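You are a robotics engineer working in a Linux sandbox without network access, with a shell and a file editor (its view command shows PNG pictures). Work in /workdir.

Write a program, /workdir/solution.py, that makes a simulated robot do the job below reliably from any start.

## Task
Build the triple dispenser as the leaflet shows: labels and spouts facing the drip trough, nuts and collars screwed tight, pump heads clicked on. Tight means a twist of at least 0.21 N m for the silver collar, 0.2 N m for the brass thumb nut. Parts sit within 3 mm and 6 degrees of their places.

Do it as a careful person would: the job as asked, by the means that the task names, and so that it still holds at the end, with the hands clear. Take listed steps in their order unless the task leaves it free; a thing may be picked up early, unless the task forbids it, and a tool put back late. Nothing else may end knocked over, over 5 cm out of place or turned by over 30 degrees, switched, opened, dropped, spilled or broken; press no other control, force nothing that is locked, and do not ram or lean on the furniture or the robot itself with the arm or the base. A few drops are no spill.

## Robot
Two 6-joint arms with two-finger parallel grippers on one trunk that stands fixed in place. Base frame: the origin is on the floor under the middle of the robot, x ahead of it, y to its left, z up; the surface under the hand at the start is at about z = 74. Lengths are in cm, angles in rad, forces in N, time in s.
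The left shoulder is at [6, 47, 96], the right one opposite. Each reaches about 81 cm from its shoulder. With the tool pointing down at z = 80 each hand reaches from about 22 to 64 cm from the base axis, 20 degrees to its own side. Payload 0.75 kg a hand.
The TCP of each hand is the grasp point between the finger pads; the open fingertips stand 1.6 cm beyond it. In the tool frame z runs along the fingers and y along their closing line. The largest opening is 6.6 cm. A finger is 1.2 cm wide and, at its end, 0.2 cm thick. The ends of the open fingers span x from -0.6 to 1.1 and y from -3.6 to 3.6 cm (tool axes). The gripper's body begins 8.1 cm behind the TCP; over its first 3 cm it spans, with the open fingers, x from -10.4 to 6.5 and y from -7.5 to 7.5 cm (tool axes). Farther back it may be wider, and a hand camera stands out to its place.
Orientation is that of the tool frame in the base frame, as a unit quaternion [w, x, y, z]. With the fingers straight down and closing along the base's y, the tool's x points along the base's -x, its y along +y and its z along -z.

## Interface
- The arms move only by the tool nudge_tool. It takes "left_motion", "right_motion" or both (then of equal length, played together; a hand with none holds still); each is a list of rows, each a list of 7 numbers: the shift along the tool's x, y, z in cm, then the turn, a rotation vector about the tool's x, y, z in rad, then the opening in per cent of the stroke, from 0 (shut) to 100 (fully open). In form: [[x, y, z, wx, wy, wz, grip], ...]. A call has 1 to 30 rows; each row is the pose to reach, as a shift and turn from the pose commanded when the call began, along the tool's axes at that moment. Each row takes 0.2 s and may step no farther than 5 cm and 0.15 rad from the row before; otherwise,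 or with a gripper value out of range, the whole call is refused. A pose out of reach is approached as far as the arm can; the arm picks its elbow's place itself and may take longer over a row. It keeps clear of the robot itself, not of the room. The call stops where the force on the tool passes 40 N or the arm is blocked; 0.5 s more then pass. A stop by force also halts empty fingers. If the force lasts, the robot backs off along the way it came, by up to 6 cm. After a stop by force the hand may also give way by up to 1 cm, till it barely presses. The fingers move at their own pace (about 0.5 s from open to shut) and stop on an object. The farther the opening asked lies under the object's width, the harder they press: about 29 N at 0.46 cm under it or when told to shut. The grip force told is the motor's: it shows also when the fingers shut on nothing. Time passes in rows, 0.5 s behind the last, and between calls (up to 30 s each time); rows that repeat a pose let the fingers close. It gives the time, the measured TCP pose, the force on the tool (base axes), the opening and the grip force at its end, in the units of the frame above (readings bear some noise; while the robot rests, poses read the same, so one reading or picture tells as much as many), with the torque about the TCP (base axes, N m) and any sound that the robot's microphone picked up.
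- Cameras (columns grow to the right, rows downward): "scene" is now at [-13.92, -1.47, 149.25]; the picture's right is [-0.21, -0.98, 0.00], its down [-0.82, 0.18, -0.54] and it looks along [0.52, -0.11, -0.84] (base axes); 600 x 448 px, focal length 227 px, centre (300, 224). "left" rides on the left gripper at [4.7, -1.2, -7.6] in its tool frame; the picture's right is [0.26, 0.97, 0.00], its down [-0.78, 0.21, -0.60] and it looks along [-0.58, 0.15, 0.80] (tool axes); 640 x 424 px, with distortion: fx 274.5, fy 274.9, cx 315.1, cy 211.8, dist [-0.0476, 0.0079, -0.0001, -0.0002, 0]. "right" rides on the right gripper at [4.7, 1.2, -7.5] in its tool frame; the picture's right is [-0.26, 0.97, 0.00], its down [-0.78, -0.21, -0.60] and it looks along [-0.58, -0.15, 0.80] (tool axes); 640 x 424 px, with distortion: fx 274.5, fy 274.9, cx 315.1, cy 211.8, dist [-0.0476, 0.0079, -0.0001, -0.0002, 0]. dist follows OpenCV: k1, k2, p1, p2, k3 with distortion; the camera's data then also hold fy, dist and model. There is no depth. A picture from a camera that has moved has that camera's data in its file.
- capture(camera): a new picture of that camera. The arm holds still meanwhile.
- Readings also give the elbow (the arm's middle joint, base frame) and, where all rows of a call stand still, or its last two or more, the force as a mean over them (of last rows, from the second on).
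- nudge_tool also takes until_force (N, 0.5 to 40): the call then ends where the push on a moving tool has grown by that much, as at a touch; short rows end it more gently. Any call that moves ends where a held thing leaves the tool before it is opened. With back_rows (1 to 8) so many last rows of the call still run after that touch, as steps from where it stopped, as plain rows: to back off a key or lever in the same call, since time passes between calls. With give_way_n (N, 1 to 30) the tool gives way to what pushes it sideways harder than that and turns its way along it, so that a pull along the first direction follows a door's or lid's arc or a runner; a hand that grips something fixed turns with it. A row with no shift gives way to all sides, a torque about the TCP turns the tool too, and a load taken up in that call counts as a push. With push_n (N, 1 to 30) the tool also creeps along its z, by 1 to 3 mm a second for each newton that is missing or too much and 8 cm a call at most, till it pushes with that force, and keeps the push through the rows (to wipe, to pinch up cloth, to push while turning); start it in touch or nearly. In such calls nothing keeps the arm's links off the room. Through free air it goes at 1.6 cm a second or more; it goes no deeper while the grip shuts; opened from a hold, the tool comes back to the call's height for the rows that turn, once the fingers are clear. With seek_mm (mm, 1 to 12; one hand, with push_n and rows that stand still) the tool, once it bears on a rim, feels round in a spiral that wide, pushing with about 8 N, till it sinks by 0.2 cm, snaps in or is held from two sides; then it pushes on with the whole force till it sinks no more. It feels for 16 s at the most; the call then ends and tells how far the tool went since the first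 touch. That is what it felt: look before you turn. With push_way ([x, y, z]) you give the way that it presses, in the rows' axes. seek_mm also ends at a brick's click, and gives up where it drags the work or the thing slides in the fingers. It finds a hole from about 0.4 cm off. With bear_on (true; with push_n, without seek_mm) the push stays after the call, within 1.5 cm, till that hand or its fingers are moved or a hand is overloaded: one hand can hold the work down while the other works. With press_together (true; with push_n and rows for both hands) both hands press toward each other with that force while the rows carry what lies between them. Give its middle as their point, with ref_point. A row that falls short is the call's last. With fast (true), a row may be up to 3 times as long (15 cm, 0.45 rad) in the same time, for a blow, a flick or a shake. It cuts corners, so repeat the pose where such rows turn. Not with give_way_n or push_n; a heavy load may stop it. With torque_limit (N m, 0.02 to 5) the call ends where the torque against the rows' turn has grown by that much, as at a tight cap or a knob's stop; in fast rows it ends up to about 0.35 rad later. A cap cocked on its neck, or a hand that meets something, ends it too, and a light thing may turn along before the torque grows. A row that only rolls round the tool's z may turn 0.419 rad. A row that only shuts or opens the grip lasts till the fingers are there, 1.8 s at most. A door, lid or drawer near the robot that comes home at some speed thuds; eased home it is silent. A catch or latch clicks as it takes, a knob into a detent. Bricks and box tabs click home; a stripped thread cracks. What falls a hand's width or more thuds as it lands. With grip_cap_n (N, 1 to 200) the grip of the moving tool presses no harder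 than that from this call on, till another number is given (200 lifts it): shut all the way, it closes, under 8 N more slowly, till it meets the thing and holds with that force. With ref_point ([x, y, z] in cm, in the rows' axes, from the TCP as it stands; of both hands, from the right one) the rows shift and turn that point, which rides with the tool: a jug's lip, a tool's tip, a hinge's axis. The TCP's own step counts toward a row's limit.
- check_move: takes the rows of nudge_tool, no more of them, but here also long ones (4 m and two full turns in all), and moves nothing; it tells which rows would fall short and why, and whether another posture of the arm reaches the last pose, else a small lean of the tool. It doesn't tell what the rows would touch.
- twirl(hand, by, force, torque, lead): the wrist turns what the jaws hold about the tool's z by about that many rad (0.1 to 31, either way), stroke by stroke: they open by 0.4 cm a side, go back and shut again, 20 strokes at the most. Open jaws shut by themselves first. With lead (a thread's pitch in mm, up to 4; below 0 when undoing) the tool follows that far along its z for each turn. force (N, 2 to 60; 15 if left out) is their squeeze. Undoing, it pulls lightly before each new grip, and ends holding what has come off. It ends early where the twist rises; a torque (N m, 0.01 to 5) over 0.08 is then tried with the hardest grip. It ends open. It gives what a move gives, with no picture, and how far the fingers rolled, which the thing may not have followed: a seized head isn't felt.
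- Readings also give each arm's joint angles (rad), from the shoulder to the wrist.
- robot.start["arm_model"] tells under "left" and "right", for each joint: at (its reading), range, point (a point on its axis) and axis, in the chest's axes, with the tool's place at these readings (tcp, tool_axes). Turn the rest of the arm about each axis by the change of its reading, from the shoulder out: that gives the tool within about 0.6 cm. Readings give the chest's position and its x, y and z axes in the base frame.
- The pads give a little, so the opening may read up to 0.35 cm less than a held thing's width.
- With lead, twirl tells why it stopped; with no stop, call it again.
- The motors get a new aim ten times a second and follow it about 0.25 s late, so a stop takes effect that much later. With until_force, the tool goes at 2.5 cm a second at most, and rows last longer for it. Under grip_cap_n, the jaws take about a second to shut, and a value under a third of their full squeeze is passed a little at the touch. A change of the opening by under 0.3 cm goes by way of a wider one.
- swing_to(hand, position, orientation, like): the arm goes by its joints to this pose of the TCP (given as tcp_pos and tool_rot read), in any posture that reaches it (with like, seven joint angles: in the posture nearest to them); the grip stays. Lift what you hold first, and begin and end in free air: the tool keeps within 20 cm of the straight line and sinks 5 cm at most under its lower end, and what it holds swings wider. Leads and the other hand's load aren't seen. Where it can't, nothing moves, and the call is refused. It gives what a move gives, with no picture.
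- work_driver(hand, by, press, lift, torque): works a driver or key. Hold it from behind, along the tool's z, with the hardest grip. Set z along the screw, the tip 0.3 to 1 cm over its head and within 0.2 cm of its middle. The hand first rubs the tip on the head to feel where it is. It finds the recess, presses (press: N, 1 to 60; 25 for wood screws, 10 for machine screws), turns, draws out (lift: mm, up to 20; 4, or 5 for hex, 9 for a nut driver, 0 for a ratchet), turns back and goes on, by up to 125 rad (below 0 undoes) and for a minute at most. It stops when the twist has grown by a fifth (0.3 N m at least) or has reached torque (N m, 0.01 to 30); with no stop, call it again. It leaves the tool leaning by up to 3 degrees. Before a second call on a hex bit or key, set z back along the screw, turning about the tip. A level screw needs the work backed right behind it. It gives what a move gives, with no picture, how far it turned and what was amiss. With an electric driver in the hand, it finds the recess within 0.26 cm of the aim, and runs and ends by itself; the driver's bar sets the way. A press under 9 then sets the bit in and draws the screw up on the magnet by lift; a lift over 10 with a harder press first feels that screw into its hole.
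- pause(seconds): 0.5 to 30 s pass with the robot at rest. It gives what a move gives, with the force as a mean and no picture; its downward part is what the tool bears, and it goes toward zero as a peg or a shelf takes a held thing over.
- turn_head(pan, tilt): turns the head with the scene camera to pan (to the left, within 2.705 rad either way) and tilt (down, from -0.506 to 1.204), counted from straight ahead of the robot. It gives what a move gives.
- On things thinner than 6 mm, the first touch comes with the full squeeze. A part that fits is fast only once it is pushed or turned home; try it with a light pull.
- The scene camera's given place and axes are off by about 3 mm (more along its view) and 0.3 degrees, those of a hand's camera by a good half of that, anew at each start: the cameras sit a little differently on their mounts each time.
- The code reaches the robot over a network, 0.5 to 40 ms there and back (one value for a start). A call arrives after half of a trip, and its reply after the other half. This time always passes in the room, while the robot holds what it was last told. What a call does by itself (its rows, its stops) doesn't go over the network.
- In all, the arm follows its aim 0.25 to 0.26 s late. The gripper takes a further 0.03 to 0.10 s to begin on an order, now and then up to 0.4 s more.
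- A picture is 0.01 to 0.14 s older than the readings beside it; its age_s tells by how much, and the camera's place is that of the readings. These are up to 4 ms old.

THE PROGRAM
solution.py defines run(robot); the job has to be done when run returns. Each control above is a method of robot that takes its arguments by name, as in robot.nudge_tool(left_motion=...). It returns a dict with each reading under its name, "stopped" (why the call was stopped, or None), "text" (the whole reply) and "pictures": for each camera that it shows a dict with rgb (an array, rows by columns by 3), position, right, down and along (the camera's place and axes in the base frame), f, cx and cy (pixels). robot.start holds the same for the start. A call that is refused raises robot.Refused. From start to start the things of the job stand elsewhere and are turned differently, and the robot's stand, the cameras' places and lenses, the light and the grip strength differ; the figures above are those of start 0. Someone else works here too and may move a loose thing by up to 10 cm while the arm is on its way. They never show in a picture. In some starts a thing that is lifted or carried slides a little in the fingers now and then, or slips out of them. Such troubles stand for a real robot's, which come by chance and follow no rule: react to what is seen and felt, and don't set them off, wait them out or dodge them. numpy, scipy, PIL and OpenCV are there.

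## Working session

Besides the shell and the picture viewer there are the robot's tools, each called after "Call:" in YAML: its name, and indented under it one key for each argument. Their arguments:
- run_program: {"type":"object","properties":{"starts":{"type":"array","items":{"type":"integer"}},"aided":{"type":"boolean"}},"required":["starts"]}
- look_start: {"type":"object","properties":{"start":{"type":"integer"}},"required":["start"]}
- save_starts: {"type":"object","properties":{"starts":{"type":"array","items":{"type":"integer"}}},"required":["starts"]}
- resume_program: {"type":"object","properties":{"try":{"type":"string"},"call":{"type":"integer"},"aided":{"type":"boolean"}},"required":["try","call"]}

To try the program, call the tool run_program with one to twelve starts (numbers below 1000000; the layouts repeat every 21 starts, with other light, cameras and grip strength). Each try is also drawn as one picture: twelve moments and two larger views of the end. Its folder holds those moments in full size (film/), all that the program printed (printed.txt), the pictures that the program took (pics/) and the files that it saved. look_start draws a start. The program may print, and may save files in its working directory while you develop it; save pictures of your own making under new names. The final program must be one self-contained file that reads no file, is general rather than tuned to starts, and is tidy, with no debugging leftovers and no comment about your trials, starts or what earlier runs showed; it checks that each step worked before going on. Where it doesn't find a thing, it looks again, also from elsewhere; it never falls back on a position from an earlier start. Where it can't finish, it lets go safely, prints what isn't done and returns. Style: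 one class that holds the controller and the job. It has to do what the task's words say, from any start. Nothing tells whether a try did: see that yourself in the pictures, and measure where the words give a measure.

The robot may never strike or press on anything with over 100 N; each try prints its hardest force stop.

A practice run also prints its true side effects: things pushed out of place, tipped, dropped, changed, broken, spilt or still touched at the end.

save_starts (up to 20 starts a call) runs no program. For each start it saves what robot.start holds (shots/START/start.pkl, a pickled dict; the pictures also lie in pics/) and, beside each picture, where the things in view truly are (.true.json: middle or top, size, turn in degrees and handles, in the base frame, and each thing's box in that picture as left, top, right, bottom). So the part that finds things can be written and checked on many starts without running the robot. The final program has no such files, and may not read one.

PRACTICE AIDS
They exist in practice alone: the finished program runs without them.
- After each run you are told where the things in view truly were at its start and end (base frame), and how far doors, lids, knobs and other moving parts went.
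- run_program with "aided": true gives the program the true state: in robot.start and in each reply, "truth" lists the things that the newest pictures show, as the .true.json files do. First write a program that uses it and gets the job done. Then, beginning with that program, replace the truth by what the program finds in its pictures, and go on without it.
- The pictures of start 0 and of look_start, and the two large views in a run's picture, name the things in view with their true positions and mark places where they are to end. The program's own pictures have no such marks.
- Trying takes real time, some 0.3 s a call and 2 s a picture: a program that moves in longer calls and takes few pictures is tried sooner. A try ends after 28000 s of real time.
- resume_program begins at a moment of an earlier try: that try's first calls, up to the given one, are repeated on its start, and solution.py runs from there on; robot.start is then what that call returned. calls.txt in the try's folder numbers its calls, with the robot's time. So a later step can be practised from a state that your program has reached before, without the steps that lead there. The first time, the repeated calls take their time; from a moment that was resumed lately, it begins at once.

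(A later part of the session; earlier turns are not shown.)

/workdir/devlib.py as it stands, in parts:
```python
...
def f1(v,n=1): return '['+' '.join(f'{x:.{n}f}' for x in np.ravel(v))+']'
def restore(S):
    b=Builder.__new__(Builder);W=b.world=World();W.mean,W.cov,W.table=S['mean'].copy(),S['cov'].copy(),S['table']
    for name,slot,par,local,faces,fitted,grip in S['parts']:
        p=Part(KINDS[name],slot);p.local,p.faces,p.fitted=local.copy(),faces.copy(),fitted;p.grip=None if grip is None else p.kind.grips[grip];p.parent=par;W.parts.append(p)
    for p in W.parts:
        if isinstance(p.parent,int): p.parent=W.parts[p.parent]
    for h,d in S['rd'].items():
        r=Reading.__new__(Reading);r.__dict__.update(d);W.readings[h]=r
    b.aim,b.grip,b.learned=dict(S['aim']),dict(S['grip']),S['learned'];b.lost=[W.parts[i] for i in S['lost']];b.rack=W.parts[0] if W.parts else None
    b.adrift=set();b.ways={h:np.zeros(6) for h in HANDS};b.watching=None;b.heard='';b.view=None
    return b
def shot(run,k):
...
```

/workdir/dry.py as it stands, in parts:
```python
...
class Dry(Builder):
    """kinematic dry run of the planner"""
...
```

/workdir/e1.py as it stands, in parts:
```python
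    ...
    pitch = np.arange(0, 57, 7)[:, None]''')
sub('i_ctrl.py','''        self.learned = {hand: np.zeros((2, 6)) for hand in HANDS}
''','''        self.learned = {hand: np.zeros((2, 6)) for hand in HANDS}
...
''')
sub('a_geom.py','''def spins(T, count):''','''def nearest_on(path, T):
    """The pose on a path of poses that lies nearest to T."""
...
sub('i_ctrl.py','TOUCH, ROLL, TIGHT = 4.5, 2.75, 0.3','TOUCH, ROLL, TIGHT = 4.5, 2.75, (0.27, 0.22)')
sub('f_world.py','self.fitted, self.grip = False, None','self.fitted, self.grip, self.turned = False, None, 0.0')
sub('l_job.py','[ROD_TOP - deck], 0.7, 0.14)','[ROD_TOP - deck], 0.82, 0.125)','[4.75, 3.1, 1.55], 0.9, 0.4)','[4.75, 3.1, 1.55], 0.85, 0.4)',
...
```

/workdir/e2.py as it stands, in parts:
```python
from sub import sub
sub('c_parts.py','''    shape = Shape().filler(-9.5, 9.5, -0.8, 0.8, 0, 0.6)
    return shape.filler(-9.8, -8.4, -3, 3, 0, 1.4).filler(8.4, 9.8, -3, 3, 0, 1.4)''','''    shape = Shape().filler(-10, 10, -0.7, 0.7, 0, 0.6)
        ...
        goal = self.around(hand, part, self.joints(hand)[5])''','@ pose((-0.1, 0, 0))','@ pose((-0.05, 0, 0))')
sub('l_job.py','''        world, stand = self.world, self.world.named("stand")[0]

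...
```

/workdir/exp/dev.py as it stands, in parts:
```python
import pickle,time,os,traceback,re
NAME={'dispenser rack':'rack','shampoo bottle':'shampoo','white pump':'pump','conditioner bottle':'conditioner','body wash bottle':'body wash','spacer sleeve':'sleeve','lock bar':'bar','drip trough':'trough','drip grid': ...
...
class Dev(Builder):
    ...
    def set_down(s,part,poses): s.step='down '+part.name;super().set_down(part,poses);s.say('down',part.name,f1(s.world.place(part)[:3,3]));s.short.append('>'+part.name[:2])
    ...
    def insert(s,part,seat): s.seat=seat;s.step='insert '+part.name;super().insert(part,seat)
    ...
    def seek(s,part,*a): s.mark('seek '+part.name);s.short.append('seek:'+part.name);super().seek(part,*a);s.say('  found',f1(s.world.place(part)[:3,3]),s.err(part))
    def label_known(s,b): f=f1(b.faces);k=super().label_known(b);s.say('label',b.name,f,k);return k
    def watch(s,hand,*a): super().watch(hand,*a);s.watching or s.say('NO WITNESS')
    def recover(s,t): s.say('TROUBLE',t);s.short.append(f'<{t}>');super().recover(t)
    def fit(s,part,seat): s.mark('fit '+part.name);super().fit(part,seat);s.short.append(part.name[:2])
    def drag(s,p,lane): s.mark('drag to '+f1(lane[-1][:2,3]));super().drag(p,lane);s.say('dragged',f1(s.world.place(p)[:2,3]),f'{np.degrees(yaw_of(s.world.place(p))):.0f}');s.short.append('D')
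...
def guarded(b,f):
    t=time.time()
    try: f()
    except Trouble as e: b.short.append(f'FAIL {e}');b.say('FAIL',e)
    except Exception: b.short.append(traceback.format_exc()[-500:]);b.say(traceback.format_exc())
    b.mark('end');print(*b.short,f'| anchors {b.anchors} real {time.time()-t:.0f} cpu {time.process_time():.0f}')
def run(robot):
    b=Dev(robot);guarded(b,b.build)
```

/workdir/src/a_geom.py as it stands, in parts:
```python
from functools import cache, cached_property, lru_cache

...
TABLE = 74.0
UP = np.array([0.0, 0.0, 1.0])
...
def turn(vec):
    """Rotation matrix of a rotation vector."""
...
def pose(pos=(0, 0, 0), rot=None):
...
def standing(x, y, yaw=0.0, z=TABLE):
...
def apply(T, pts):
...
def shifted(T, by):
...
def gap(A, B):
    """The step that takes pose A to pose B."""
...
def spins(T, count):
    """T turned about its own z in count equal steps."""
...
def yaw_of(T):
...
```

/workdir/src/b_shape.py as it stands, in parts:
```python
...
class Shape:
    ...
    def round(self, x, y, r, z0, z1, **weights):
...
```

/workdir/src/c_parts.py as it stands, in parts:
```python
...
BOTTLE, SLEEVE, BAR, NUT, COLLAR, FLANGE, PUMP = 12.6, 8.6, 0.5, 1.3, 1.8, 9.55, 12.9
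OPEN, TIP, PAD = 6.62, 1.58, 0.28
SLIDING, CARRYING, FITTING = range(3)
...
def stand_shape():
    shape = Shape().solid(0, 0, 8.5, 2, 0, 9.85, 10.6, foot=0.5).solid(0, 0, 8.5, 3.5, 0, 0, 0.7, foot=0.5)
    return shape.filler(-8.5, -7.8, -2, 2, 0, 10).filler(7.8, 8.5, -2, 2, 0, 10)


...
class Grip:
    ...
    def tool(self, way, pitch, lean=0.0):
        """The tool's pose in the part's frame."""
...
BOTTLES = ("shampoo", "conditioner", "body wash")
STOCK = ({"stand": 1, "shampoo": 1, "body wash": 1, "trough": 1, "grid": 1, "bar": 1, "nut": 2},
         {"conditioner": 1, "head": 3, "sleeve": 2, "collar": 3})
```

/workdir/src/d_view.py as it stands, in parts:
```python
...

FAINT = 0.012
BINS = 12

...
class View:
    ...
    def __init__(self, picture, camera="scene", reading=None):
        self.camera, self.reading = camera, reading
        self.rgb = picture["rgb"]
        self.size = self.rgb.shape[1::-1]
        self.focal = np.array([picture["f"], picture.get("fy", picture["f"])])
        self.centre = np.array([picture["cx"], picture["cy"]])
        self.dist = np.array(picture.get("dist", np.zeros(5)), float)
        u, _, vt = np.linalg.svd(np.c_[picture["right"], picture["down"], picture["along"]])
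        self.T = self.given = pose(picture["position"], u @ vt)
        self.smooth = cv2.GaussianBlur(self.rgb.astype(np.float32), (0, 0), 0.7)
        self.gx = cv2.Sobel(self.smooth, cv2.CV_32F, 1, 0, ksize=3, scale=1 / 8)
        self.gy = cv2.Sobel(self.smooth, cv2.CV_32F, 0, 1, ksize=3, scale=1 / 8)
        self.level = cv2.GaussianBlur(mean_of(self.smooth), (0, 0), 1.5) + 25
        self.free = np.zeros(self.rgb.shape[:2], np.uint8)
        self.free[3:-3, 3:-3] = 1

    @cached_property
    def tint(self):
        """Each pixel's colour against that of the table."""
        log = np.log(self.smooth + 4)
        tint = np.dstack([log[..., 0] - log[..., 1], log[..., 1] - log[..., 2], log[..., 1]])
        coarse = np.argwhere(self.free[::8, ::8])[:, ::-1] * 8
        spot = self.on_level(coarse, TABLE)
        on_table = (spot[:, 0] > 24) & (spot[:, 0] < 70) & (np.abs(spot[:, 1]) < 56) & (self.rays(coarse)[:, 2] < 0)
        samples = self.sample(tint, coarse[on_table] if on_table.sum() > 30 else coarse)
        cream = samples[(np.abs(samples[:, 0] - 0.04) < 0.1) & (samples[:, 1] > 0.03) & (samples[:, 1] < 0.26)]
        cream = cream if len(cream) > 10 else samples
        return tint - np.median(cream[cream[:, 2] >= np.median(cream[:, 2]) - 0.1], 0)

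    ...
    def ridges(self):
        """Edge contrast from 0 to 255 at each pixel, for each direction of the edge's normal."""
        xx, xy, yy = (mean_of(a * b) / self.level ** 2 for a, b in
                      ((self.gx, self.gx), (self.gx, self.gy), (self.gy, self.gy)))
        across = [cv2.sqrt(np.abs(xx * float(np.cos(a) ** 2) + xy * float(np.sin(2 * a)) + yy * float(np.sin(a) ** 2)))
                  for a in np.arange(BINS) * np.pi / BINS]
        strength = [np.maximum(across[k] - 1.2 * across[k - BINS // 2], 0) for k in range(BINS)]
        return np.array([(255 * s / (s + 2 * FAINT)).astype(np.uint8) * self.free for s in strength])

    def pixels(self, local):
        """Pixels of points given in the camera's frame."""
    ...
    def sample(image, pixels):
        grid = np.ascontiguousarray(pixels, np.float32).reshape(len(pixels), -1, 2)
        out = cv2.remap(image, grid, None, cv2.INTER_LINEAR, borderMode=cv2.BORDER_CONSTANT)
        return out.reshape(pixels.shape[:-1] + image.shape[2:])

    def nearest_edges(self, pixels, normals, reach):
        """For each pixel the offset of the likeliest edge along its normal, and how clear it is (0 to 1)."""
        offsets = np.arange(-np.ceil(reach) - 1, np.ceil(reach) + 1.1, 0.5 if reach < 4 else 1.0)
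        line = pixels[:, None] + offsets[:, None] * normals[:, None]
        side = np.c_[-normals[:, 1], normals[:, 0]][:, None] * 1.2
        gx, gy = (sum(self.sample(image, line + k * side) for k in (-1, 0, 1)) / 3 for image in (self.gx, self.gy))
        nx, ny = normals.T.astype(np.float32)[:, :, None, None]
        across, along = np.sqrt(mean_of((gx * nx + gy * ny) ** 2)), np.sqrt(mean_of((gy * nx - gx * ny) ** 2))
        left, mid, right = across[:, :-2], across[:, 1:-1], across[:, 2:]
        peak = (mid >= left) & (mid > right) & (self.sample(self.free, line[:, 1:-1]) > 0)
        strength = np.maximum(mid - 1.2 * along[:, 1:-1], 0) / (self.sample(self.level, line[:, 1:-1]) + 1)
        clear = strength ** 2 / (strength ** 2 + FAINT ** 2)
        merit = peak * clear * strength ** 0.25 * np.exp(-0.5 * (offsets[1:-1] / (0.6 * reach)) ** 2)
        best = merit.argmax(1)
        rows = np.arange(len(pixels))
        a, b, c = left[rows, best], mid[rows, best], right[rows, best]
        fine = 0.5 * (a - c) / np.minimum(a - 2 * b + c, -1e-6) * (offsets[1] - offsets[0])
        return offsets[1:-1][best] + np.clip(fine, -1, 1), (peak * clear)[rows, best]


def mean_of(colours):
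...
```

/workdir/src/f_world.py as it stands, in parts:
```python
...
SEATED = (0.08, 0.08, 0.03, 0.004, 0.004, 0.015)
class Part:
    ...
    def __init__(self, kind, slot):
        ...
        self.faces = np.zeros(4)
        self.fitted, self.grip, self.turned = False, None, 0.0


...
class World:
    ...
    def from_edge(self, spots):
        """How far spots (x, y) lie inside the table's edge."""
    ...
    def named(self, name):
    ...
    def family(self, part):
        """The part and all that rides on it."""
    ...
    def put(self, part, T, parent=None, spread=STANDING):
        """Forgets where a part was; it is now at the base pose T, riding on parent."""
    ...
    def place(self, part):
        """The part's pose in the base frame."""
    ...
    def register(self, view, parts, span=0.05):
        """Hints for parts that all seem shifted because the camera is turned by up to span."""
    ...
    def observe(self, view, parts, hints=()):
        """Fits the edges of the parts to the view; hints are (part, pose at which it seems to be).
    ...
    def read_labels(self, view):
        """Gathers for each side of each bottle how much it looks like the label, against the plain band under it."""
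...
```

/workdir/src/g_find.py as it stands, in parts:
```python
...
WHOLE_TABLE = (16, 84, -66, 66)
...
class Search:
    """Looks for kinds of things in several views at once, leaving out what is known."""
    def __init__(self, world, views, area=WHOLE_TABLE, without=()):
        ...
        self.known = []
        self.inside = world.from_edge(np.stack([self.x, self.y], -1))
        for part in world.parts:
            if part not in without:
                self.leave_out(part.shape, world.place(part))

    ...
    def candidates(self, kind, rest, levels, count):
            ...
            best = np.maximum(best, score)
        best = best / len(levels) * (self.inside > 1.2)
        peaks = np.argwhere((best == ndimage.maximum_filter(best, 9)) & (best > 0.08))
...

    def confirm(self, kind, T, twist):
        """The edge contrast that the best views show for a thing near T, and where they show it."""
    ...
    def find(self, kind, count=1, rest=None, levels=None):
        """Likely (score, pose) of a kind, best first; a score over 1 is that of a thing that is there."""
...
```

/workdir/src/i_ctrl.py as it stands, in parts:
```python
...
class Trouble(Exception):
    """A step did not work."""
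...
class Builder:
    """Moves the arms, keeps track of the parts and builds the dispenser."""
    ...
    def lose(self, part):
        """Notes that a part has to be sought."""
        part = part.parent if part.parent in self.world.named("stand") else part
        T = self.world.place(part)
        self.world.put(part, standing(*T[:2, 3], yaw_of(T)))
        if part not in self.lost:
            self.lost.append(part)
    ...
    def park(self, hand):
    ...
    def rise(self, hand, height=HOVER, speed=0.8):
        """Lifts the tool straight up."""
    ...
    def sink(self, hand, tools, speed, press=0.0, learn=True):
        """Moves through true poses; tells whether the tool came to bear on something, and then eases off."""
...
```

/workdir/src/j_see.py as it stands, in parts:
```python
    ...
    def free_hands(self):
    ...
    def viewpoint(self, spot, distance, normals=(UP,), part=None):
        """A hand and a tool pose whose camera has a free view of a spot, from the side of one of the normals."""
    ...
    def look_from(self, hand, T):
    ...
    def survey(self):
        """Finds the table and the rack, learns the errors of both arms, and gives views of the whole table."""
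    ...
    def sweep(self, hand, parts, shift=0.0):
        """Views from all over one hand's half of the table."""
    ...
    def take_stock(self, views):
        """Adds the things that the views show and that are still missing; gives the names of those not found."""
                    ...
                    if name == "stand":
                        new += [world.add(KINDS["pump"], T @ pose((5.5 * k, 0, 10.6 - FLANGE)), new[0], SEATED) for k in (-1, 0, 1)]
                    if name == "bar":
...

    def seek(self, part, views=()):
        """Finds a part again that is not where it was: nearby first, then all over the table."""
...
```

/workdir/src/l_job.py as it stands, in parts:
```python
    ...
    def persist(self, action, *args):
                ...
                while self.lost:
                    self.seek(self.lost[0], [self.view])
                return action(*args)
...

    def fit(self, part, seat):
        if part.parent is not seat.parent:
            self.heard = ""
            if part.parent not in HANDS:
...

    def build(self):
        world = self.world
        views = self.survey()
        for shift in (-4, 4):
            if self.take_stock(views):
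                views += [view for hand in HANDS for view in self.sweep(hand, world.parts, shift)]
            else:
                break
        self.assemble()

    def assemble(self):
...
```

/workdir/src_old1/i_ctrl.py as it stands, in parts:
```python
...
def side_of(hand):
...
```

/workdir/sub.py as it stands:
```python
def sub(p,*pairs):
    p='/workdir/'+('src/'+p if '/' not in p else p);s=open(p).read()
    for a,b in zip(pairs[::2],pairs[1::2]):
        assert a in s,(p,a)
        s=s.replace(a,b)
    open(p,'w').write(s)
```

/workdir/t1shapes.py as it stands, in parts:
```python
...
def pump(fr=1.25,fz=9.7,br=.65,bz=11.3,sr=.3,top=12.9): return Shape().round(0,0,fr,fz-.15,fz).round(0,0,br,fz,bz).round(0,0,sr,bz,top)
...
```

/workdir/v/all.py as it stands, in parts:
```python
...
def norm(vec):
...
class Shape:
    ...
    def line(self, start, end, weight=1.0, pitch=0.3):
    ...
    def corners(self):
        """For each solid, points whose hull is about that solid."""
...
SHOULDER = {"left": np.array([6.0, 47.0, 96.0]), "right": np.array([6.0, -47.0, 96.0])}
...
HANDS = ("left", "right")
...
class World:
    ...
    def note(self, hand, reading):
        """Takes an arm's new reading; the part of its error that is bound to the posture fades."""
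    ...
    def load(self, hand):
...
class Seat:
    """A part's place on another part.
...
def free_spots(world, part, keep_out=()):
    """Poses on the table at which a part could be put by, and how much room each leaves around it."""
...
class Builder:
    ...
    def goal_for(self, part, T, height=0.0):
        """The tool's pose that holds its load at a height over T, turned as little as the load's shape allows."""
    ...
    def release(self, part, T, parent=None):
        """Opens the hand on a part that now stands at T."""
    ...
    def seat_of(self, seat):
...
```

View /workdir/v/a.png

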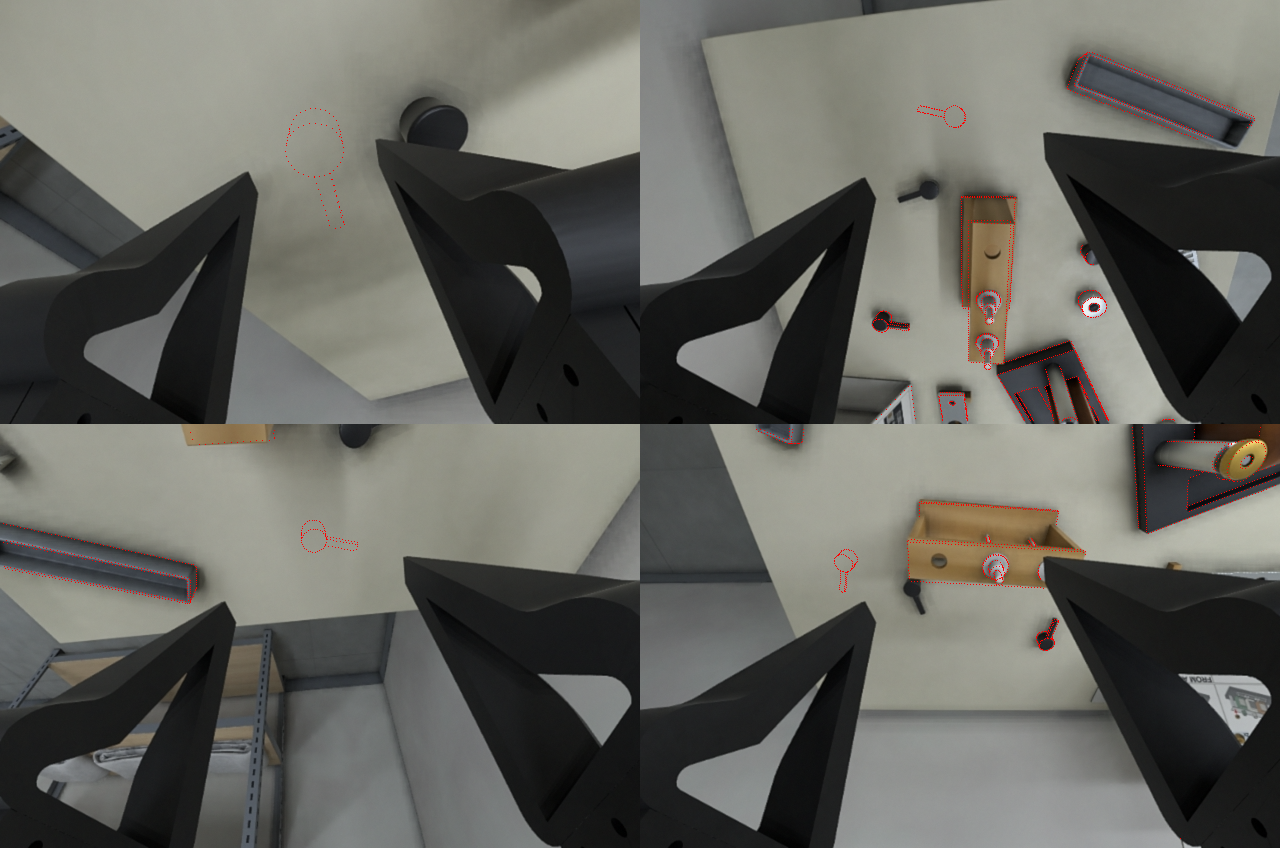

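```bash
cd /workdir && python3 - <<'E'
import glob,pickle,numpy as np
from devlib import *
best={}
for f in glob.glob('runs/*/world.pkl'):
    for name,T,_ in pickle.load(open(f,'rb')):
        if name in('table','leaflet'): continue
        d=min(norm(T[:2,3]-SHOULDER[h][:2]) for h in HANDS)
        best.setdefault(name,[]).append((round(d,1),f1(T[:2,3],0),f.split('/')[1]))
for k,v in best.items(): print(k,sorted(v)[-3:])
E
cat src/b_shape.py | head -140; cat dry.py
```

```text
rack [(66.7, '[53 0]', '014_start18'), (66.7, '[53 0]', '017_start18'), (66.8, '[54 0]', '015_start18')]
stand [(60.7, '[65 -31]', '014_start18'), (65.7, '[69 -28]', '010_start14'), (66.3, '[68 -24]', '010_start15')]
pump [(66.3, '[68 -24]', '010_start15'), (68.2, '[70 -23]', '010_start14'), (69.3, '[69 -18]', '010_start15')]
shampoo [(62.2, '[62 20]', '014_start13'), (62.9, '[60 15]', '015_start6'), (67.6, '[71 28]', '010_start15')]
body wash [(57.8, '[61 28]', '010_start15'), (62.0, '[64 24]', '015_start6'), (62.8, '[56 9]', '010_start3')]
trough [(54.4, '[36 2]', '017_start18'), (54.5, '[36 2]', '015_start18'), (55.8, '[37 -0]', '014_start13')]
grid [(37.3, '[38 -27]', '015_start6'), (37.4, '[36 -24]', '010_start1'), (37.9, '[44 -43]', '011_start9')]
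bar [(73.2, '[64 -2]', '010_start10'), (73.3, '[64 -2]', '015_start10'), (73.3, '[64 -2]', '017_start10')]
rest [(73.1, '[64 -2]', '015_start10'), (73.1, '[64 -2]', '017_start10'), (73.3, '[64 -2]', '010_start10')]
nut [(61.0, '[65 30]', '015_start18'), (61.7, '[59 15]', '017_start16'), (68.1, '[71 26]', '017_start19')]
conditioner [(56.8, '[57 21]', '015_start18'), (60.3, '[60 20]', '010_start14'), (68.2, '[68 19]', '010_start0')]
head [(70.4, '[74 -28]', '010_start10'), (70.5, '[74 -28]', '017_start10'), (70.5, '[74 -29]', '015_start10')]
sleeve [(48.1, '[38 11]', '010_start3'), (51.3, '[56 36]', '011_start9'), (53.9, '[58 32]', '014_start13')]
collar [(67.7, '[69 -23]', '014_start13'), (69.0, '[68 -16]', '011_start11'), (83.8, '[82 11]', '015_start6')]


# ------------------------------------------------------------------ shapes

class Shape:
    """A part as upright prisms with rounded corners, and the edges that a camera sees of it."""

    def __init__(self):
        self.solids = np.zeros((0, 7))
        self.points = np.zeros((0, 3))
        self.tangents = np.zeros((0, 3))
        self.weights = np.zeros(0)
        self.walls = []

    def line(self, start, end, weight=1.0, pitch=0.3):
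        start, end = np.asarray(start, float), np.asarray(end, float)
        count = max(2, int(norm(end - start) / pitch))
        along = (np.arange(count) + 0.5) / count
        self._add(start + along[:, None] * (end - start),
                  np.tile((end - start) / norm(end - start), (count, 1)), weight)
        return self

    def rim(self, x, y, a, b, r, z, weight=1.0):
        """A level outline with half sizes a, b and corner radius r."""
        for k in range(4):
            c, s = np.cos(k * np.pi / 2), np.sin(k * np.pi / 2)
            out, side = (a, b) if k % 2 == 0 else (b, a)
            if side - r > 0.2:
                mid, half = np.array([x + c * out, y + s * out, z]), np.array([-s, c, 0]) * (side - max(r, 0.1))
                self.line(mid - half, mid + half, weight)
            if r > 0.25:
                count = int(np.clip(r * 7, 3, 12))
                angle = (k + (np.arange(count) + 0.5) / count) * np.pi / 2
                cs, sn = np.cos(angle), np.sin(angle)
                self._add(np.c_[x + np.sign(cs) * (a - r) + r * cs, y + np.sign(sn) * (b - r) + r * sn, z + 0 * cs],
                          np.c_[-sn, cs, 0 * cs], weight)
        return self

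    def ring(self, x, y, r, z, weight=1.0):
        return self.rim(x, y, r, r, r, z, weight)

    def solid(self, x, y, a, b, r, z0, z1, top=1.0, foot=1.0, wall=1.0):
        """A prism that hides what lies behind it; top, foot and wall weigh its edges."""
        self.solids = np.vstack([self.solids, [x, y, a, b, r, z0, z1]])
        for z, weight in ((z1, top), (z0, foot)):
            if weight:
                self.rim(x, y, a, b, r, z, weight)
        if wall:
            self.walls.append((x, y, a, b, r, z0, z1, wall))
        return self

    def round(self, x, y, r, z0, z1, **weights):
        return self.solid(x, y, r, r, r, z0, z1, **weights)

    def filler(self, x0, x1, y0, y1, z0, z1):
        return self.solid((x0 + x1) / 2, (y0 + y1) / 2, (x1 - x0) / 2, (y1 - y0) / 2, 0, z0, z1, 0, 0, 0)

    def _add(self, points, tangents, weight):
        self.points = np.vstack([self.points, points])
        self.tangents = np.vstack([self.tangents, tangents])
        self.weights = np.r_[self.weights, np.full(len(points), weight)]

    def edges(self, eye):
        """Points, tangents and weights of the fixed edges and of the outlines seen from eye."""
        points, weights = [self.points], [self.weights]
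        for x, y, a, b, r, z0, z1, weight in self.walls:
            corners = np.array([[1, 1], [1, -1], [-1, -1], [-1, 1]]) * (a - r, b - r) + (x, y) - eye[:2]
            dist = np.hypot(*corners.T)
            if (dist < r * 1.02 + 1e-6).any() or (abs(eye[0] - x) < a and abs(eye[1] - y) < b):
                continue
            middle = np.arctan2(y - eye[1], x - eye[0])
            bearing = wrap(np.arctan2(corners[:, 1], corners[:, 0]) - middle)
            count = max(2, int((z1 - z0) / 0.3))
            heights = z0 + (z1 - z0) * (np.arange(count) + 0.5) / count
            for side in (-1, 1):
                graze = bearing + side * np.arcsin(r / dist)
                k = np.argmax(side * graze)
                spot = eye[:2] + np.sqrt(dist[k] ** 2 - r * r) * np.array(
                    [np.cos(middle + graze[k]), np.sin(middle + graze[k])])
                points.append(np.c_[np.tile(spot, (count, 1)), heights])
                weights.append(np.full(count, weight))
        points = np.vstack(points)
        tangents = np.vstack([self.tangents, np.tile(UP, (len(points) - len(self.points), 1))])
        return points, tangents, np.concatenate(weights)

    @cached_property
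    def corners(self):
        """For each solid, points whose hull is about that solid."""
        x, y, a, b, r, z0, z1 = self.solids.T[:, :, None]
        angle = (np.arange(24) + 0.5) * np.pi / 6
        cs, sn = np.cos(angle), np.sin(angle)
        return np.stack([x + np.sign(cs) * (a - r) + r * cs, y + np.sign(sn) * (b - r) + r * sn,
                         np.where(np.arange(24) < 12, z0, z1)], -1)

    @cached_property
    def skin(self):
        """Points all over the solids' sides."""
        points = []
        for x, y, a, b, r, z0, z1 in self.solids:
            for z in np.linspace(z0, z1, 2 + int((z1 - z0) / 2.5)):
                ring = Shape().rim(x, y, max(a, 0.26), max(b, 0.26), max(r, 0.26), z).points
                points.append(ring[::3])
        return np.vstack(points)

    @cached_property
    def box(self):
        corners = self.corners.reshape(-1, 3)
        return corners.min(0) - 0.1, corners.max(0) + 0.1

    def hides(self, eye, points, slack=0.03):
        """Which of the points lie behind this shape for an eye, all in the shape's frame."""
        x, y, a, b, r, z0, z1 = self.solids.T
        way = (points - eye)[:, None, :]
        way = np.where(np.abs(way) < 1e-9, 1e-9, way)
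        is_round = r >= np.maximum(a, b) - 1e-6
        cut = np.where(is_round, 0, 0.3 * r) + slack
        low = (np.c_[x - a + cut, y - b + cut, z0 + slack] - eye) / way
        high = (np.c_[x + a - cut, y + b - cut, z1 - slack] - eye) / way
        enter, leave = np.minimum(low, high).max(2), np.maximum(low, high).min(2)
        off = np.c_[x, y] - eye[:2]
        qa, qb = (way[..., :2] ** 2).sum(2), (way[..., :2] * off).sum(2)
        disc = qb * qb - qa * ((off ** 2).sum(1) - (r - slack) ** 2)
        root = np.sqrt(np.maximum(disc, 0))
        enter = np.where(is_round, np.maximum(enter, (qb - root) / qa), enter)
        leave = np.where(is_round, np.minimum(leave, (qb + root) / qa), leave)
        return ((enter < leave) & (enter < 1) & (leave > 0)).any(1)

    def distance(self, points):
        """Distance of points in the shape's frame to its solids, below 0 inside."""
        x, y, a, b, r, z0, z1 = self.solids.T
        dx = np.abs(points[:, None, 0] - x) - (a - r)
        dy = np.abs(points[:, None, 1] - y) - (b - r)
        flat = np.hypot(np.maximum(dx, 0), np.maximum(dy, 0)) + np.minimum(np.maximum(dx, dy), 0) - r
        tall = np.abs(points[:, None, 2] - (z0 + z1) / 2) - (z1 - z0) / 2
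        return (np.hypot(np.maximum(flat, 0), np.maximum(tall, 0)) + np.minimum(np.maximum(flat, tall), 0)).min(1)
import os;os.environ['OMP_NUM_THREADS']=os.environ['OPENBLAS_NUM_THREADS']='1'
from t8 import *
import time,traceback
class Dry(Builder):
    """kinematic dry run of the planner"""
    def __init__(s,n):
        s.world=W=World();s.aim={};s.grip={h:100. for h in HANDS};s.learned={h:np.zeros((2,6)) for h in HANDS};s.out=[];s.rows=s.looks=0;s.adrift=set();s.ways={h:np.zeros(6) for h in HANDS};s.lost=[];s.watching=None
        for h in HANDS: s.jump(h,parked(h))
        tr={}
        for f in glob.glob(f'shots/{n}/pics/*.true.json'):
            d=json.load(open(f));d=d if isinstance(d,list) else d.get('things',d)
            for t in d: tr[(t['name'],tuple(np.round(t['centre'],0)))]=t
        ws=sorted(f for k in range(n,400,21) for f in glob.glob(f'runs/*_start{k}/world.pkl'))
        seen=pickle.load(open(ws[-1],'rb')) if ws else []
        its=items_of(list(tr.values()));W.table=np.array([[22,-62],[22,62],[100,62],[100,-62.]])
        for k,T,_ in seen:
            if k=='table': W.table=T
            elif k=='leaflet' or k in('nut','collar','head','sleeve') and not any(norm(gap(T,X)[:2])<2 for _,X in its) and sum(a==k for a,_ in its)<STOCK[k!='nut'][k]: its.append((k,T))
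        P=[T for k,T in its if k=='pump'];mid=np.mean([T[:3,3] for T in P],0);st=W.add(KINDS['stand'],standing(*mid[:2],yaw_of(P[0])))
        for k,T in its:
            if k not in('pump','leaflet'): T[2,3]=TABLE+1.4*(k=='bar')
            p=W.add(KINDS[k],T,st if k=='pump' else None);p.faces[0]=3
            if k=='bar': W.add(KINDS['rest'],shifted(T,-1.4*UP))
        s.rack=W.named('rack')[0]
    def jump(s,h,T,w=None):
        r=Reading.__new__(Reading);r.pose=T;r.force=np.zeros(3);r.joints=joints_for(h,T);r.width=s.grip[h]*OPEN/100 or (s.want if w is None else w);s.world.note(h,r);s.aim[h]=T
    def drive(s,h,targets,learn=True,**o): s.jump(h,tool_at(h,targets[-1]));s.rows+=len(targets)+3;return dict(stopped=None)
    def play(s,h,aims,**o): s.jump(h,s.world.readings[h].pose);s.rows+=6
    def look(s,h,part=None): s.rows+=1;s.looks+=1;return True
    def anchor(s,h): pass
    def roll(s,h,to,pace=.41,**o):
        q=s.joints(h).copy();s.rows+=abs(to-q[5])/pace+3;q[5]=to
        if pace>.1 or 1: s.jump(h,tool_at(h,q))
        return 'torque' if o and s.height(*s.sc)<.01 else ''
    def lower(s,part,T,height,*a): return super().lower(part,T,max(height,s.floor),*a) or height<s.floor
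    def click(s,*a): pass
    def insert(s,part,seat): s.floor=seat.thread;super().insert(part,seat)
    def screw(s,part,seat): s.sc=part,seat;s.want=part.kind.grips[0].width;super().screw(part,seat)
    def watch(s,h,*a):
        super().watch(h,*a)
        if not s.watching: s.out.append('NOWIT')
    def park(s,h): s.out.append('P');super().park(h)
    def grasp(s,part,hold,source,*a):
        s.floor=0;s.want=hold.grip.width;s.out.append(f'{part.name[:4]}:{hold.hand[0]}{hold.pitch}'+'^'*(not np.allclose(hold.tool,hold.lifted)));super().grasp(part,hold,source,*a)
    def set_down(s,part,poses): super().set_down(part,poses);s.out[-1]+='>'+str(s.world.place(part)[:2,3].round().astype(int).tolist()).replace(' ','')
    def recover(s,t): raise t
if __name__=='__main__':
    for n in map(int,sys.argv[1:]):
        b=Dry(n);t=time.process_time()
        try: b.assemble()
        except Trouble as e: b.out.append('!!! '+str(e))
        print(n,*b.out,f'| {b.rows*.2:.0f}s looks {b.looks} cpu {time.process_time()-t:.0f}',flush=True)
```

```bash
cd /workdir && cat > e4.py <<'E'
from sub import sub
s=open('src/j_see.py').read()
a=s.index("    def seek(self, part, views=()):");b=s.index("    def label_known(")
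s=s[:a]+'''    def views_of(self, part, spot, distances):
        """Views of a spot, the first from above and the next from the side; they are not fitted to a lost part."""
        world, views = self.world, []
        others = [thing for thing in world.parts if thing not in world.family(part)]
        for distance, normal in zip(distances, (UP, turn((0.5 * np.sign(spot[1]), 0, 0)) @ UP)):
            where = self.viewpoint(spot, distance, [normal], part)
            if where is not None:
                views.append(self.look_from(*where))
                world.observe(views[-1], others, world.register(views[-1], others, 0.025))
        return views

    def sightings(self, part, views, spot=None, reach=0.0):
        """Likely (score, pose) of a lost part around a spot or anywhere, best first."""
        area = WHOLE_TABLE if spot is None else (spot[0] - reach, spot[0] + reach, spot[1] - reach, spot[1] + reach)
        search = Search(self.world, views, area, self.world.family(part))
        rests = [pose(), pose(1.4 * UP)] if part.name == "bar" else [pose()]
        return sorted((entry for rest in rests for entry in search.find(part.kind, 1, rest)), key=lambda entry: -entry[0])

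    def seek(self, part):
        """Finds a lost part again: where it should be, then nearby, then all over the table."""
        world, spot = self.world, apply(self.world.place(part), (0, 0, 1))
        others, size = [thing for thing in world.parts if thing not in world.family(part)], np.abs(part.shape.corners[..., :2]).max()
        views = self.views_of(part, spot, (34, 28))
        score, T = Search(world, views, without=world.family(part)).confirm(part.kind, world.place(part), 0.12)
        if score > 0.55:
            return self.regain(part, T, part.parent, views)
        for hand in [None] + sorted(self.free_hands(), key=lambda hand: -side_of(hand) * spot[1]):
            if hand is not None:
                views += self.sweep(hand, others)
            for score, T in self.sightings(part, views, None if hand else spot, 13 + size)[:2]:
                closer = self.views_of(part, T[:3, 3], (20 + size,)) if 0.25 < score < 1 else []
                if closer:
                    score, T = max([(0, T)] + self.sightings(part, closer, T[:3, 3], 5 + size), key=lambda entry: entry[0])
                if score > (0.7 if closer else 1):
                    return self.regain(part, T, None, views + closer)
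        raise Trouble(f"the {part.name} is not to be found")

    def regain(self, part, T, parent, views):
        world = self.world
        world.put(part, T, parent)
        self.lost.remove(part)
        world.observe(views[-1], [thing for thing in world.parts if thing not in self.lost])
        if parent is None:
            part.faces[:] = 0
            for view in views:
                world.read_labels(view)

'''+s[b:]
open('src/j_see.py','w').write(s)
sub('i_ctrl.py','''        """Notes that a part has to be sought."""
        part = part.parent if part.parent in self.world.named("stand") else part
        T = self.world.place(part)
        self.world.put(part, standing(*T[:2, 3], yaw_of(T)))
''','''        """Notes that a part has to be sought; a lost load is first thought to stand under the hand."""
        part = part.parent if part.parent in self.world.named("stand") else part
        T, seat = self.world.place(part), part.seat
        if part.parent in HANDS and seat is not None and norm(gap(T, self.seat_of(seat))[:2]) < 0.6:
            self.world.put(part, self.goal_for(part, self.seat_of(seat), seat.thread) @ part.local, seat.parent)
        elif part.parent in HANDS:
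            self.world.put(part, standing(*T[:2, 3], yaw_of(T)))
''')
sub('f_world.py','self.fitted, self.grip, self.turned = False, None, 0.0','self.seat, self.fitted, self.grip, self.turned = None, False, None, 0.0')
sub('l_job.py','self.seek(self.lost[0], [self.view])','self.seek(self.lost[0])',
'''    def fit(self, part, seat):
        if part''','''    def fit(self, part, seat):
        part.seat = seat
        if part''',
'''    def build(self):
        world = self.world
        views = self.survey()
        for shift in (-4, 4):
            if self.take_stock(views):
                views += [view for hand in HANDS for view in self.sweep(hand, world.parts, shift)]
            else:
                break
        self.assemble()
''','''    def find_parts(self):
        """Looks over the table, and again from elsewhere while parts are missing."""
        views = self.survey()
        for shift in (-5, 5, None):
            missing = self.take_stock(views)
            if not missing:
                return
            if shift is not None:
                views = views[:1] + [view for hand in HANDS for view in self.sweep(hand, self.world.parts, shift)]
        raise Trouble("not found: " + ", ".join(missing))
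''')
sub('d_view.py','''        self.smooth = cv2.GaussianBlur(self.rgb.astype(np.float32), (0, 0), 0.7)
        self.gx = cv2.Sobel(self.smooth, cv2.CV_32F, 1, 0, ksize=3, scale=1 / 8)
        self.gy = cv2.Sobel(self.smooth, cv2.CV_32F, 0, 1, ksize=3, scale=1 / 8)
        self.level = cv2.GaussianBlur(mean_of(self.smooth), (0, 0), 1.5) + 25
        self.free = np.zeros(self.rgb.shape[:2], np.uint8)
        self.free[3:-3, 3:-3] = 1
''','''        smooth = self.smooth()
        self.gx, self.gy = (np.rint(cv2.Sobel(smooth, cv2.CV_32F, *way, scale=GAIN / 8)).astype(np.int16) for way in ((1, 0), (0, 1)))
        self.level = (GAIN * (cv2.GaussianBlur(mean_of(smooth), (0, 0), 1.5) + 25)).astype(np.int16)
        self.free = np.zeros(self.rgb.shape[:2], np.uint8)
        self.free[3:-3, 3:-3] = 1

    def smooth(self):
        return cv2.GaussianBlur(self.rgb.astype(np.float32), (0, 0), 0.7)
''','np.log(self.smooth + 4)','np.log(self.smooth() + 4)',
'''        xx, xy, yy = (mean_of(a * b) / self.level ** 2 for a, b in
                      ((self.gx, self.gx), (self.gx, self.gy), (self.gy, self.gy)))
''','''        gx, gy, level = (image.astype(np.float32) for image in (self.gx, self.gy, self.level))
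        xx, xy, yy = (mean_of(a * b) / level ** 2 for a, b in ((gx, gx), (gx, gy), (gy, gy)))
''','''        return out.reshape(pixels.shape[:-1] + image.shape[2:])''','''        return out.reshape(pixels.shape[:-1] + image.shape[2:]).astype(np.float32, copy=False)''',
'(self.sample(self.level, line[:, 1:-1]) + 1)','(self.sample(self.level, line[:, 1:-1]) + GAIN)',
'FAINT = 0.012\nBINS = 12','FAINT, BINS, GAIN = 0.012, 12, 100')
sub('g_find.py','''        self.inside = world.from_edge(np.stack([self.x, self.y], -1))
''','''        self.inside = world.from_edge(np.stack([self.x, self.y], -1))
        self.reached = np.hypot(self.x - SHOULDER["left"][0], np.abs(self.y) - SHOULDER["left"][1]) < 77
''','best = best / len(levels) * (self.inside > 1.2)','best = best / len(levels) * (self.inside > 1.2) * (self.reached | (not kind.grips))')
open('src/l_job.py','a').write('''
    def put_down(self, part):
        """Puts a load where it is safe: a pump back into its stand, anything else on a free spot nearby."""
        world, stand = self.world, self.world.named("stand")[0]
        if part.name == "pump":
            taken = [pump.local[0, 3] for pump in world.family(stand)[1:]]
            x = max(HOLES, key=lambda x: min((abs(x - at) for at in taken), default=0))
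            self.insert(part, Seat(stand, (x, 0, STAND - FLANGE), [FLANGE]))
        else:
            spots = sorted(free_spots(world, part), key=lambda spot: norm(gap(world.place(part), spot[0])[:2]) - 3 * min(spot[1], 4))
            self.set_down(part, [T for spot, _ in spots[:12] for T in spins(spot, 2 if part.kind.alike == 2 else 12)])

    def clear(self, hand):
        """Empties a hand and takes it away from the work."""
        part = self.world.load(hand)
        if part is not None:
            with suppress(Trouble):
                self.put_down(part)
        if self.world.load(hand) is not None:
            now = self.world.tool(hand)
            self.sink(hand, [shifted(now, UP * (TABLE - self.world.place(part)[2, 3] - 0.5))], 0.4)
            self.release(part, self.world.place(part))
            self.rise(hand)
        self.park(hand)

    def work(self):
        """Does the job, clears the hands and tells what is not done."""
        try:
            self.find_parts()
            self.assemble()
        except (Trouble, self.robot.Refused) as trouble:
            print(f"Giving up: {trouble}.")
        for hand in HANDS:
            with suppress(Trouble, self.robot.Refused):
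                self.clear(hand)
        left = {name: count - sum(part.fitted for part in self.world.named(name)) for name, count in NEEDED.items()}
        undone = [f"{count} x {name}" for name, count in left.items() if count]
        print("Not fitted: " + ", ".join(undone) if undone else "The dispenser is built.")
''')
open('src/z_run.py','w').write('''

def run(robot):
    Builder(robot).work()
''')
sub('a_geom.py','from functools import','from contextlib import suppress\nfrom functools import')
sub('c_parts.py','OPEN, TIP, PAD =','STAND, HOLES = 10.6, (-5.5, 0.0, 5.5)\nOPEN, TIP, PAD =','2, 0, 9.85, 10.6, foot','2, 0, 9.85, STAND, foot',
'''"sleeve": 2, "collar": 3})
''','''"sleeve": 2, "collar": 3})
NEEDED = {"trough": 1, "grid": 1, **dict.fromkeys(BOTTLES, 1), "sleeve": 2, "bar": 1, "nut": 2, "pump": 3, "collar": 3, "head": 3}
''')
sub('j_see.py','T @ pose((5.5 * k, 0, 10.6 - FLANGE)), new[0], SEATED) for k in (-1, 0, 1)]','T @ pose((x, 0, STAND - FLANGE)), new[0], SEATED) for x in HOLES]')
E
python3 e4.py && cat build.py && python3 - <<'E'
s=open('/workdir/exp/dev.py').read()
s=s.replace("""def run(robot):
    b=Dev(robot);guarded(b,b.build)""","""def run(robot):
    b=Dev(robot);guarded(b,b.work)""").replace("print(*b.short,f'| anchors {b.anchors} real {time.time()-t:.0f} cpu {time.process_time():.0f}')","print(*b.short,f'| anchors {b.anchors} real {time.time()-t:.0f} cpu {time.process_time():.0f} MB {resource.getrusage(0).ru_maxrss//1024}')").replace("import pickle,time","import resource,pickle,time")
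s=s.replace("super().fit(part,seat);s.short.append(part.name[:2])","super().fit(part,seat);s.short.append(part.name[0])")
open('/workdir/exp/dev.py','w').write(s)
E
grep -n "\.smooth\|\.level\|\.gx" src/*.py | grep -v d_view; df -h /workdir | tail -1; du -sh runs
```

```text
import glob,sys,base64,zlib
parts=sorted(glob.glob('/workdir/src/[a-z]_*.py'))
src=''.join(open(f).read() for f in parts)
for extra in sys.argv[1:]:
    if extra.endswith('.pkl'): src+='\n\nimport base64,zlib,pickle\nSTATE=pickle.loads(zlib.decompress(base64.b64decode(%r)))\n'%base64.b64encode(zlib.compress(open(extra,'rb').read())).decode()
    else: src+='\n\n'+open(extra).read()
open('/workdir/solution.py','w').write(src)
src/c_parts.py:118:        self.name, self.shape, self.paint, self.levels, self.alike, self.grips = name, shape, paint, levels, alike, grips
src/f_world.py:247:            sides = np.array([view.sample(view.level, pixels + (offsets + k)[:, None] * normals) for k in (-3, 3)])
src/g_find.py:104:        candidates, step = self.candidates(kind, rest, levels or kind.levels, count + 3)
/dev/vda        252G  3.2G   78G   4% /
1.7G	runs
```

```bash
cd /workdir && sed -i "s/b.adrift=set();/b.adrift=set();/" devlib.py && cat > t46.py <<'E'
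from devlib import *
b,h,pic,D=shot('015_start10',213);W=b.world;part=b.lost[0]
seq=iter([213,214,226,217,218,219])
def look_from(hand,T):
    k=next(seq);print('view',k,f1(T[:3,3]));b2,h,pic,D=shot('015_start10',k);W.note(h,b2.world.readings[h]);return W.view(pic,h)
b.look_from=look_from
o=b.sightings
def sg(*a): r=o(*a);print([(round(c,2),f1(T[:2,3])) for c,T in r]);return r
b.sightings=sg
b.seek(part);print(f1(W.place(part)[:3,3]),b.lost)
E
python3 t46.py; cat > t47.py <<'E'
from dry import *
for name in ('bar','pump','shampoo','nut'):
    b=Dry(2);b.robot=type('R',(),dict(Refused=KeyError));b.find_parts=lambda:None;o=b.insert
    def ins(part,seat):
        if part.name==name and seat.parent.name!='stand': raise Trouble('test')
        o(part,seat)
    b.insert=ins;b.work();print(b.out[-4:],[f1(b.world.tool(h)[:3,3]) for h in HANDS])
E
python3 t47.py
```

```text
view 213 [58.4 -54.2 100.1]
view 214 [60.4 -51.4 93.4]
[(np.float64(2.24), '[64.5 -49.3]'), (np.float64(0.43), '[60.6 -41.3]'), (np.float64(0.38), '[60.4 -44.2]'), (np.float64(0.29), '[67.8 -48.9]')]
[64.5 -49.2 74.0] []
Giving up: test.
Not fitted: 1 x bar, 2 x nut, 3 x pump, 3 x collar, 3 x head
['slee:l0', 'bar:l21>[48,2]', 'P', 'P'] ['[27.0 51.0 106.0]', '[27.0 -51.0 106.0]']
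Giving up: test.
Not fitted: 3 x pump, 3 x collar, 3 x head
['nut:l0', 'pump:r0', 'P', 'P'] ['[45.8 -10.7 96.7]', '[27.0 -51.0 106.0]']
Giving up: test.
Not fitted: 1 x shampoo, 2 x sleeve, 1 x bar, 2 x nut, 3 x pump, 3 x collar, 3 x head
['cond:l21', 'sham:l7>[45,25]', 'P', 'P'] ['[27.0 51.0 106.0]', '[27.0 -51.0 106.0]']
Giving up: test.
Not fitted: 2 x nut, 3 x pump, 3 x collar, 3 x head
['nut:r7', 'P', 'P>[48,-8]', 'P'] ['[27.0 51.0 106.0]', '[27.0 -51.0 106.0]']
```

```bash
cd /workdir && python3 - <<'E'
from sub import sub
sub('l_job.py','''    def clear(self, hand):
        """Empties a hand and takes it away from the work."""''','''    def empty(self, hand):
        """Puts a hand's load down, at the worst straight under the hand."""''','''            self.rise(hand)
        self.park(hand)
''','''            self.rise(hand)
''','''        for hand in HANDS:
            with suppress(Trouble, self.robot.Refused):
                self.clear(hand)
''','''        for action in (self.empty, self.park):
            for hand in HANDS:
                with suppress(Trouble, self.robot.Refused):
                    action(hand)
''')
E
python3 build.py exp/dev.py && python3 -c "import solution" && python3 dry.py 3
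```

```text
3 sham:l0>[48,17] trou:r0>[42,-53] rack:r0 trou:r0 grid:r7 sham:l35 P cond:l21 body:l14 P slee:r21 P slee:l0 bar:r28 P nut:r0 P nut:l0 pump:r0 pump:r0 P pump:r7 P coll:r0 coll:r0 P coll:r0 P head:r0 head:r0 P head:r0 P | 1015s looks 224 cpu 31
```

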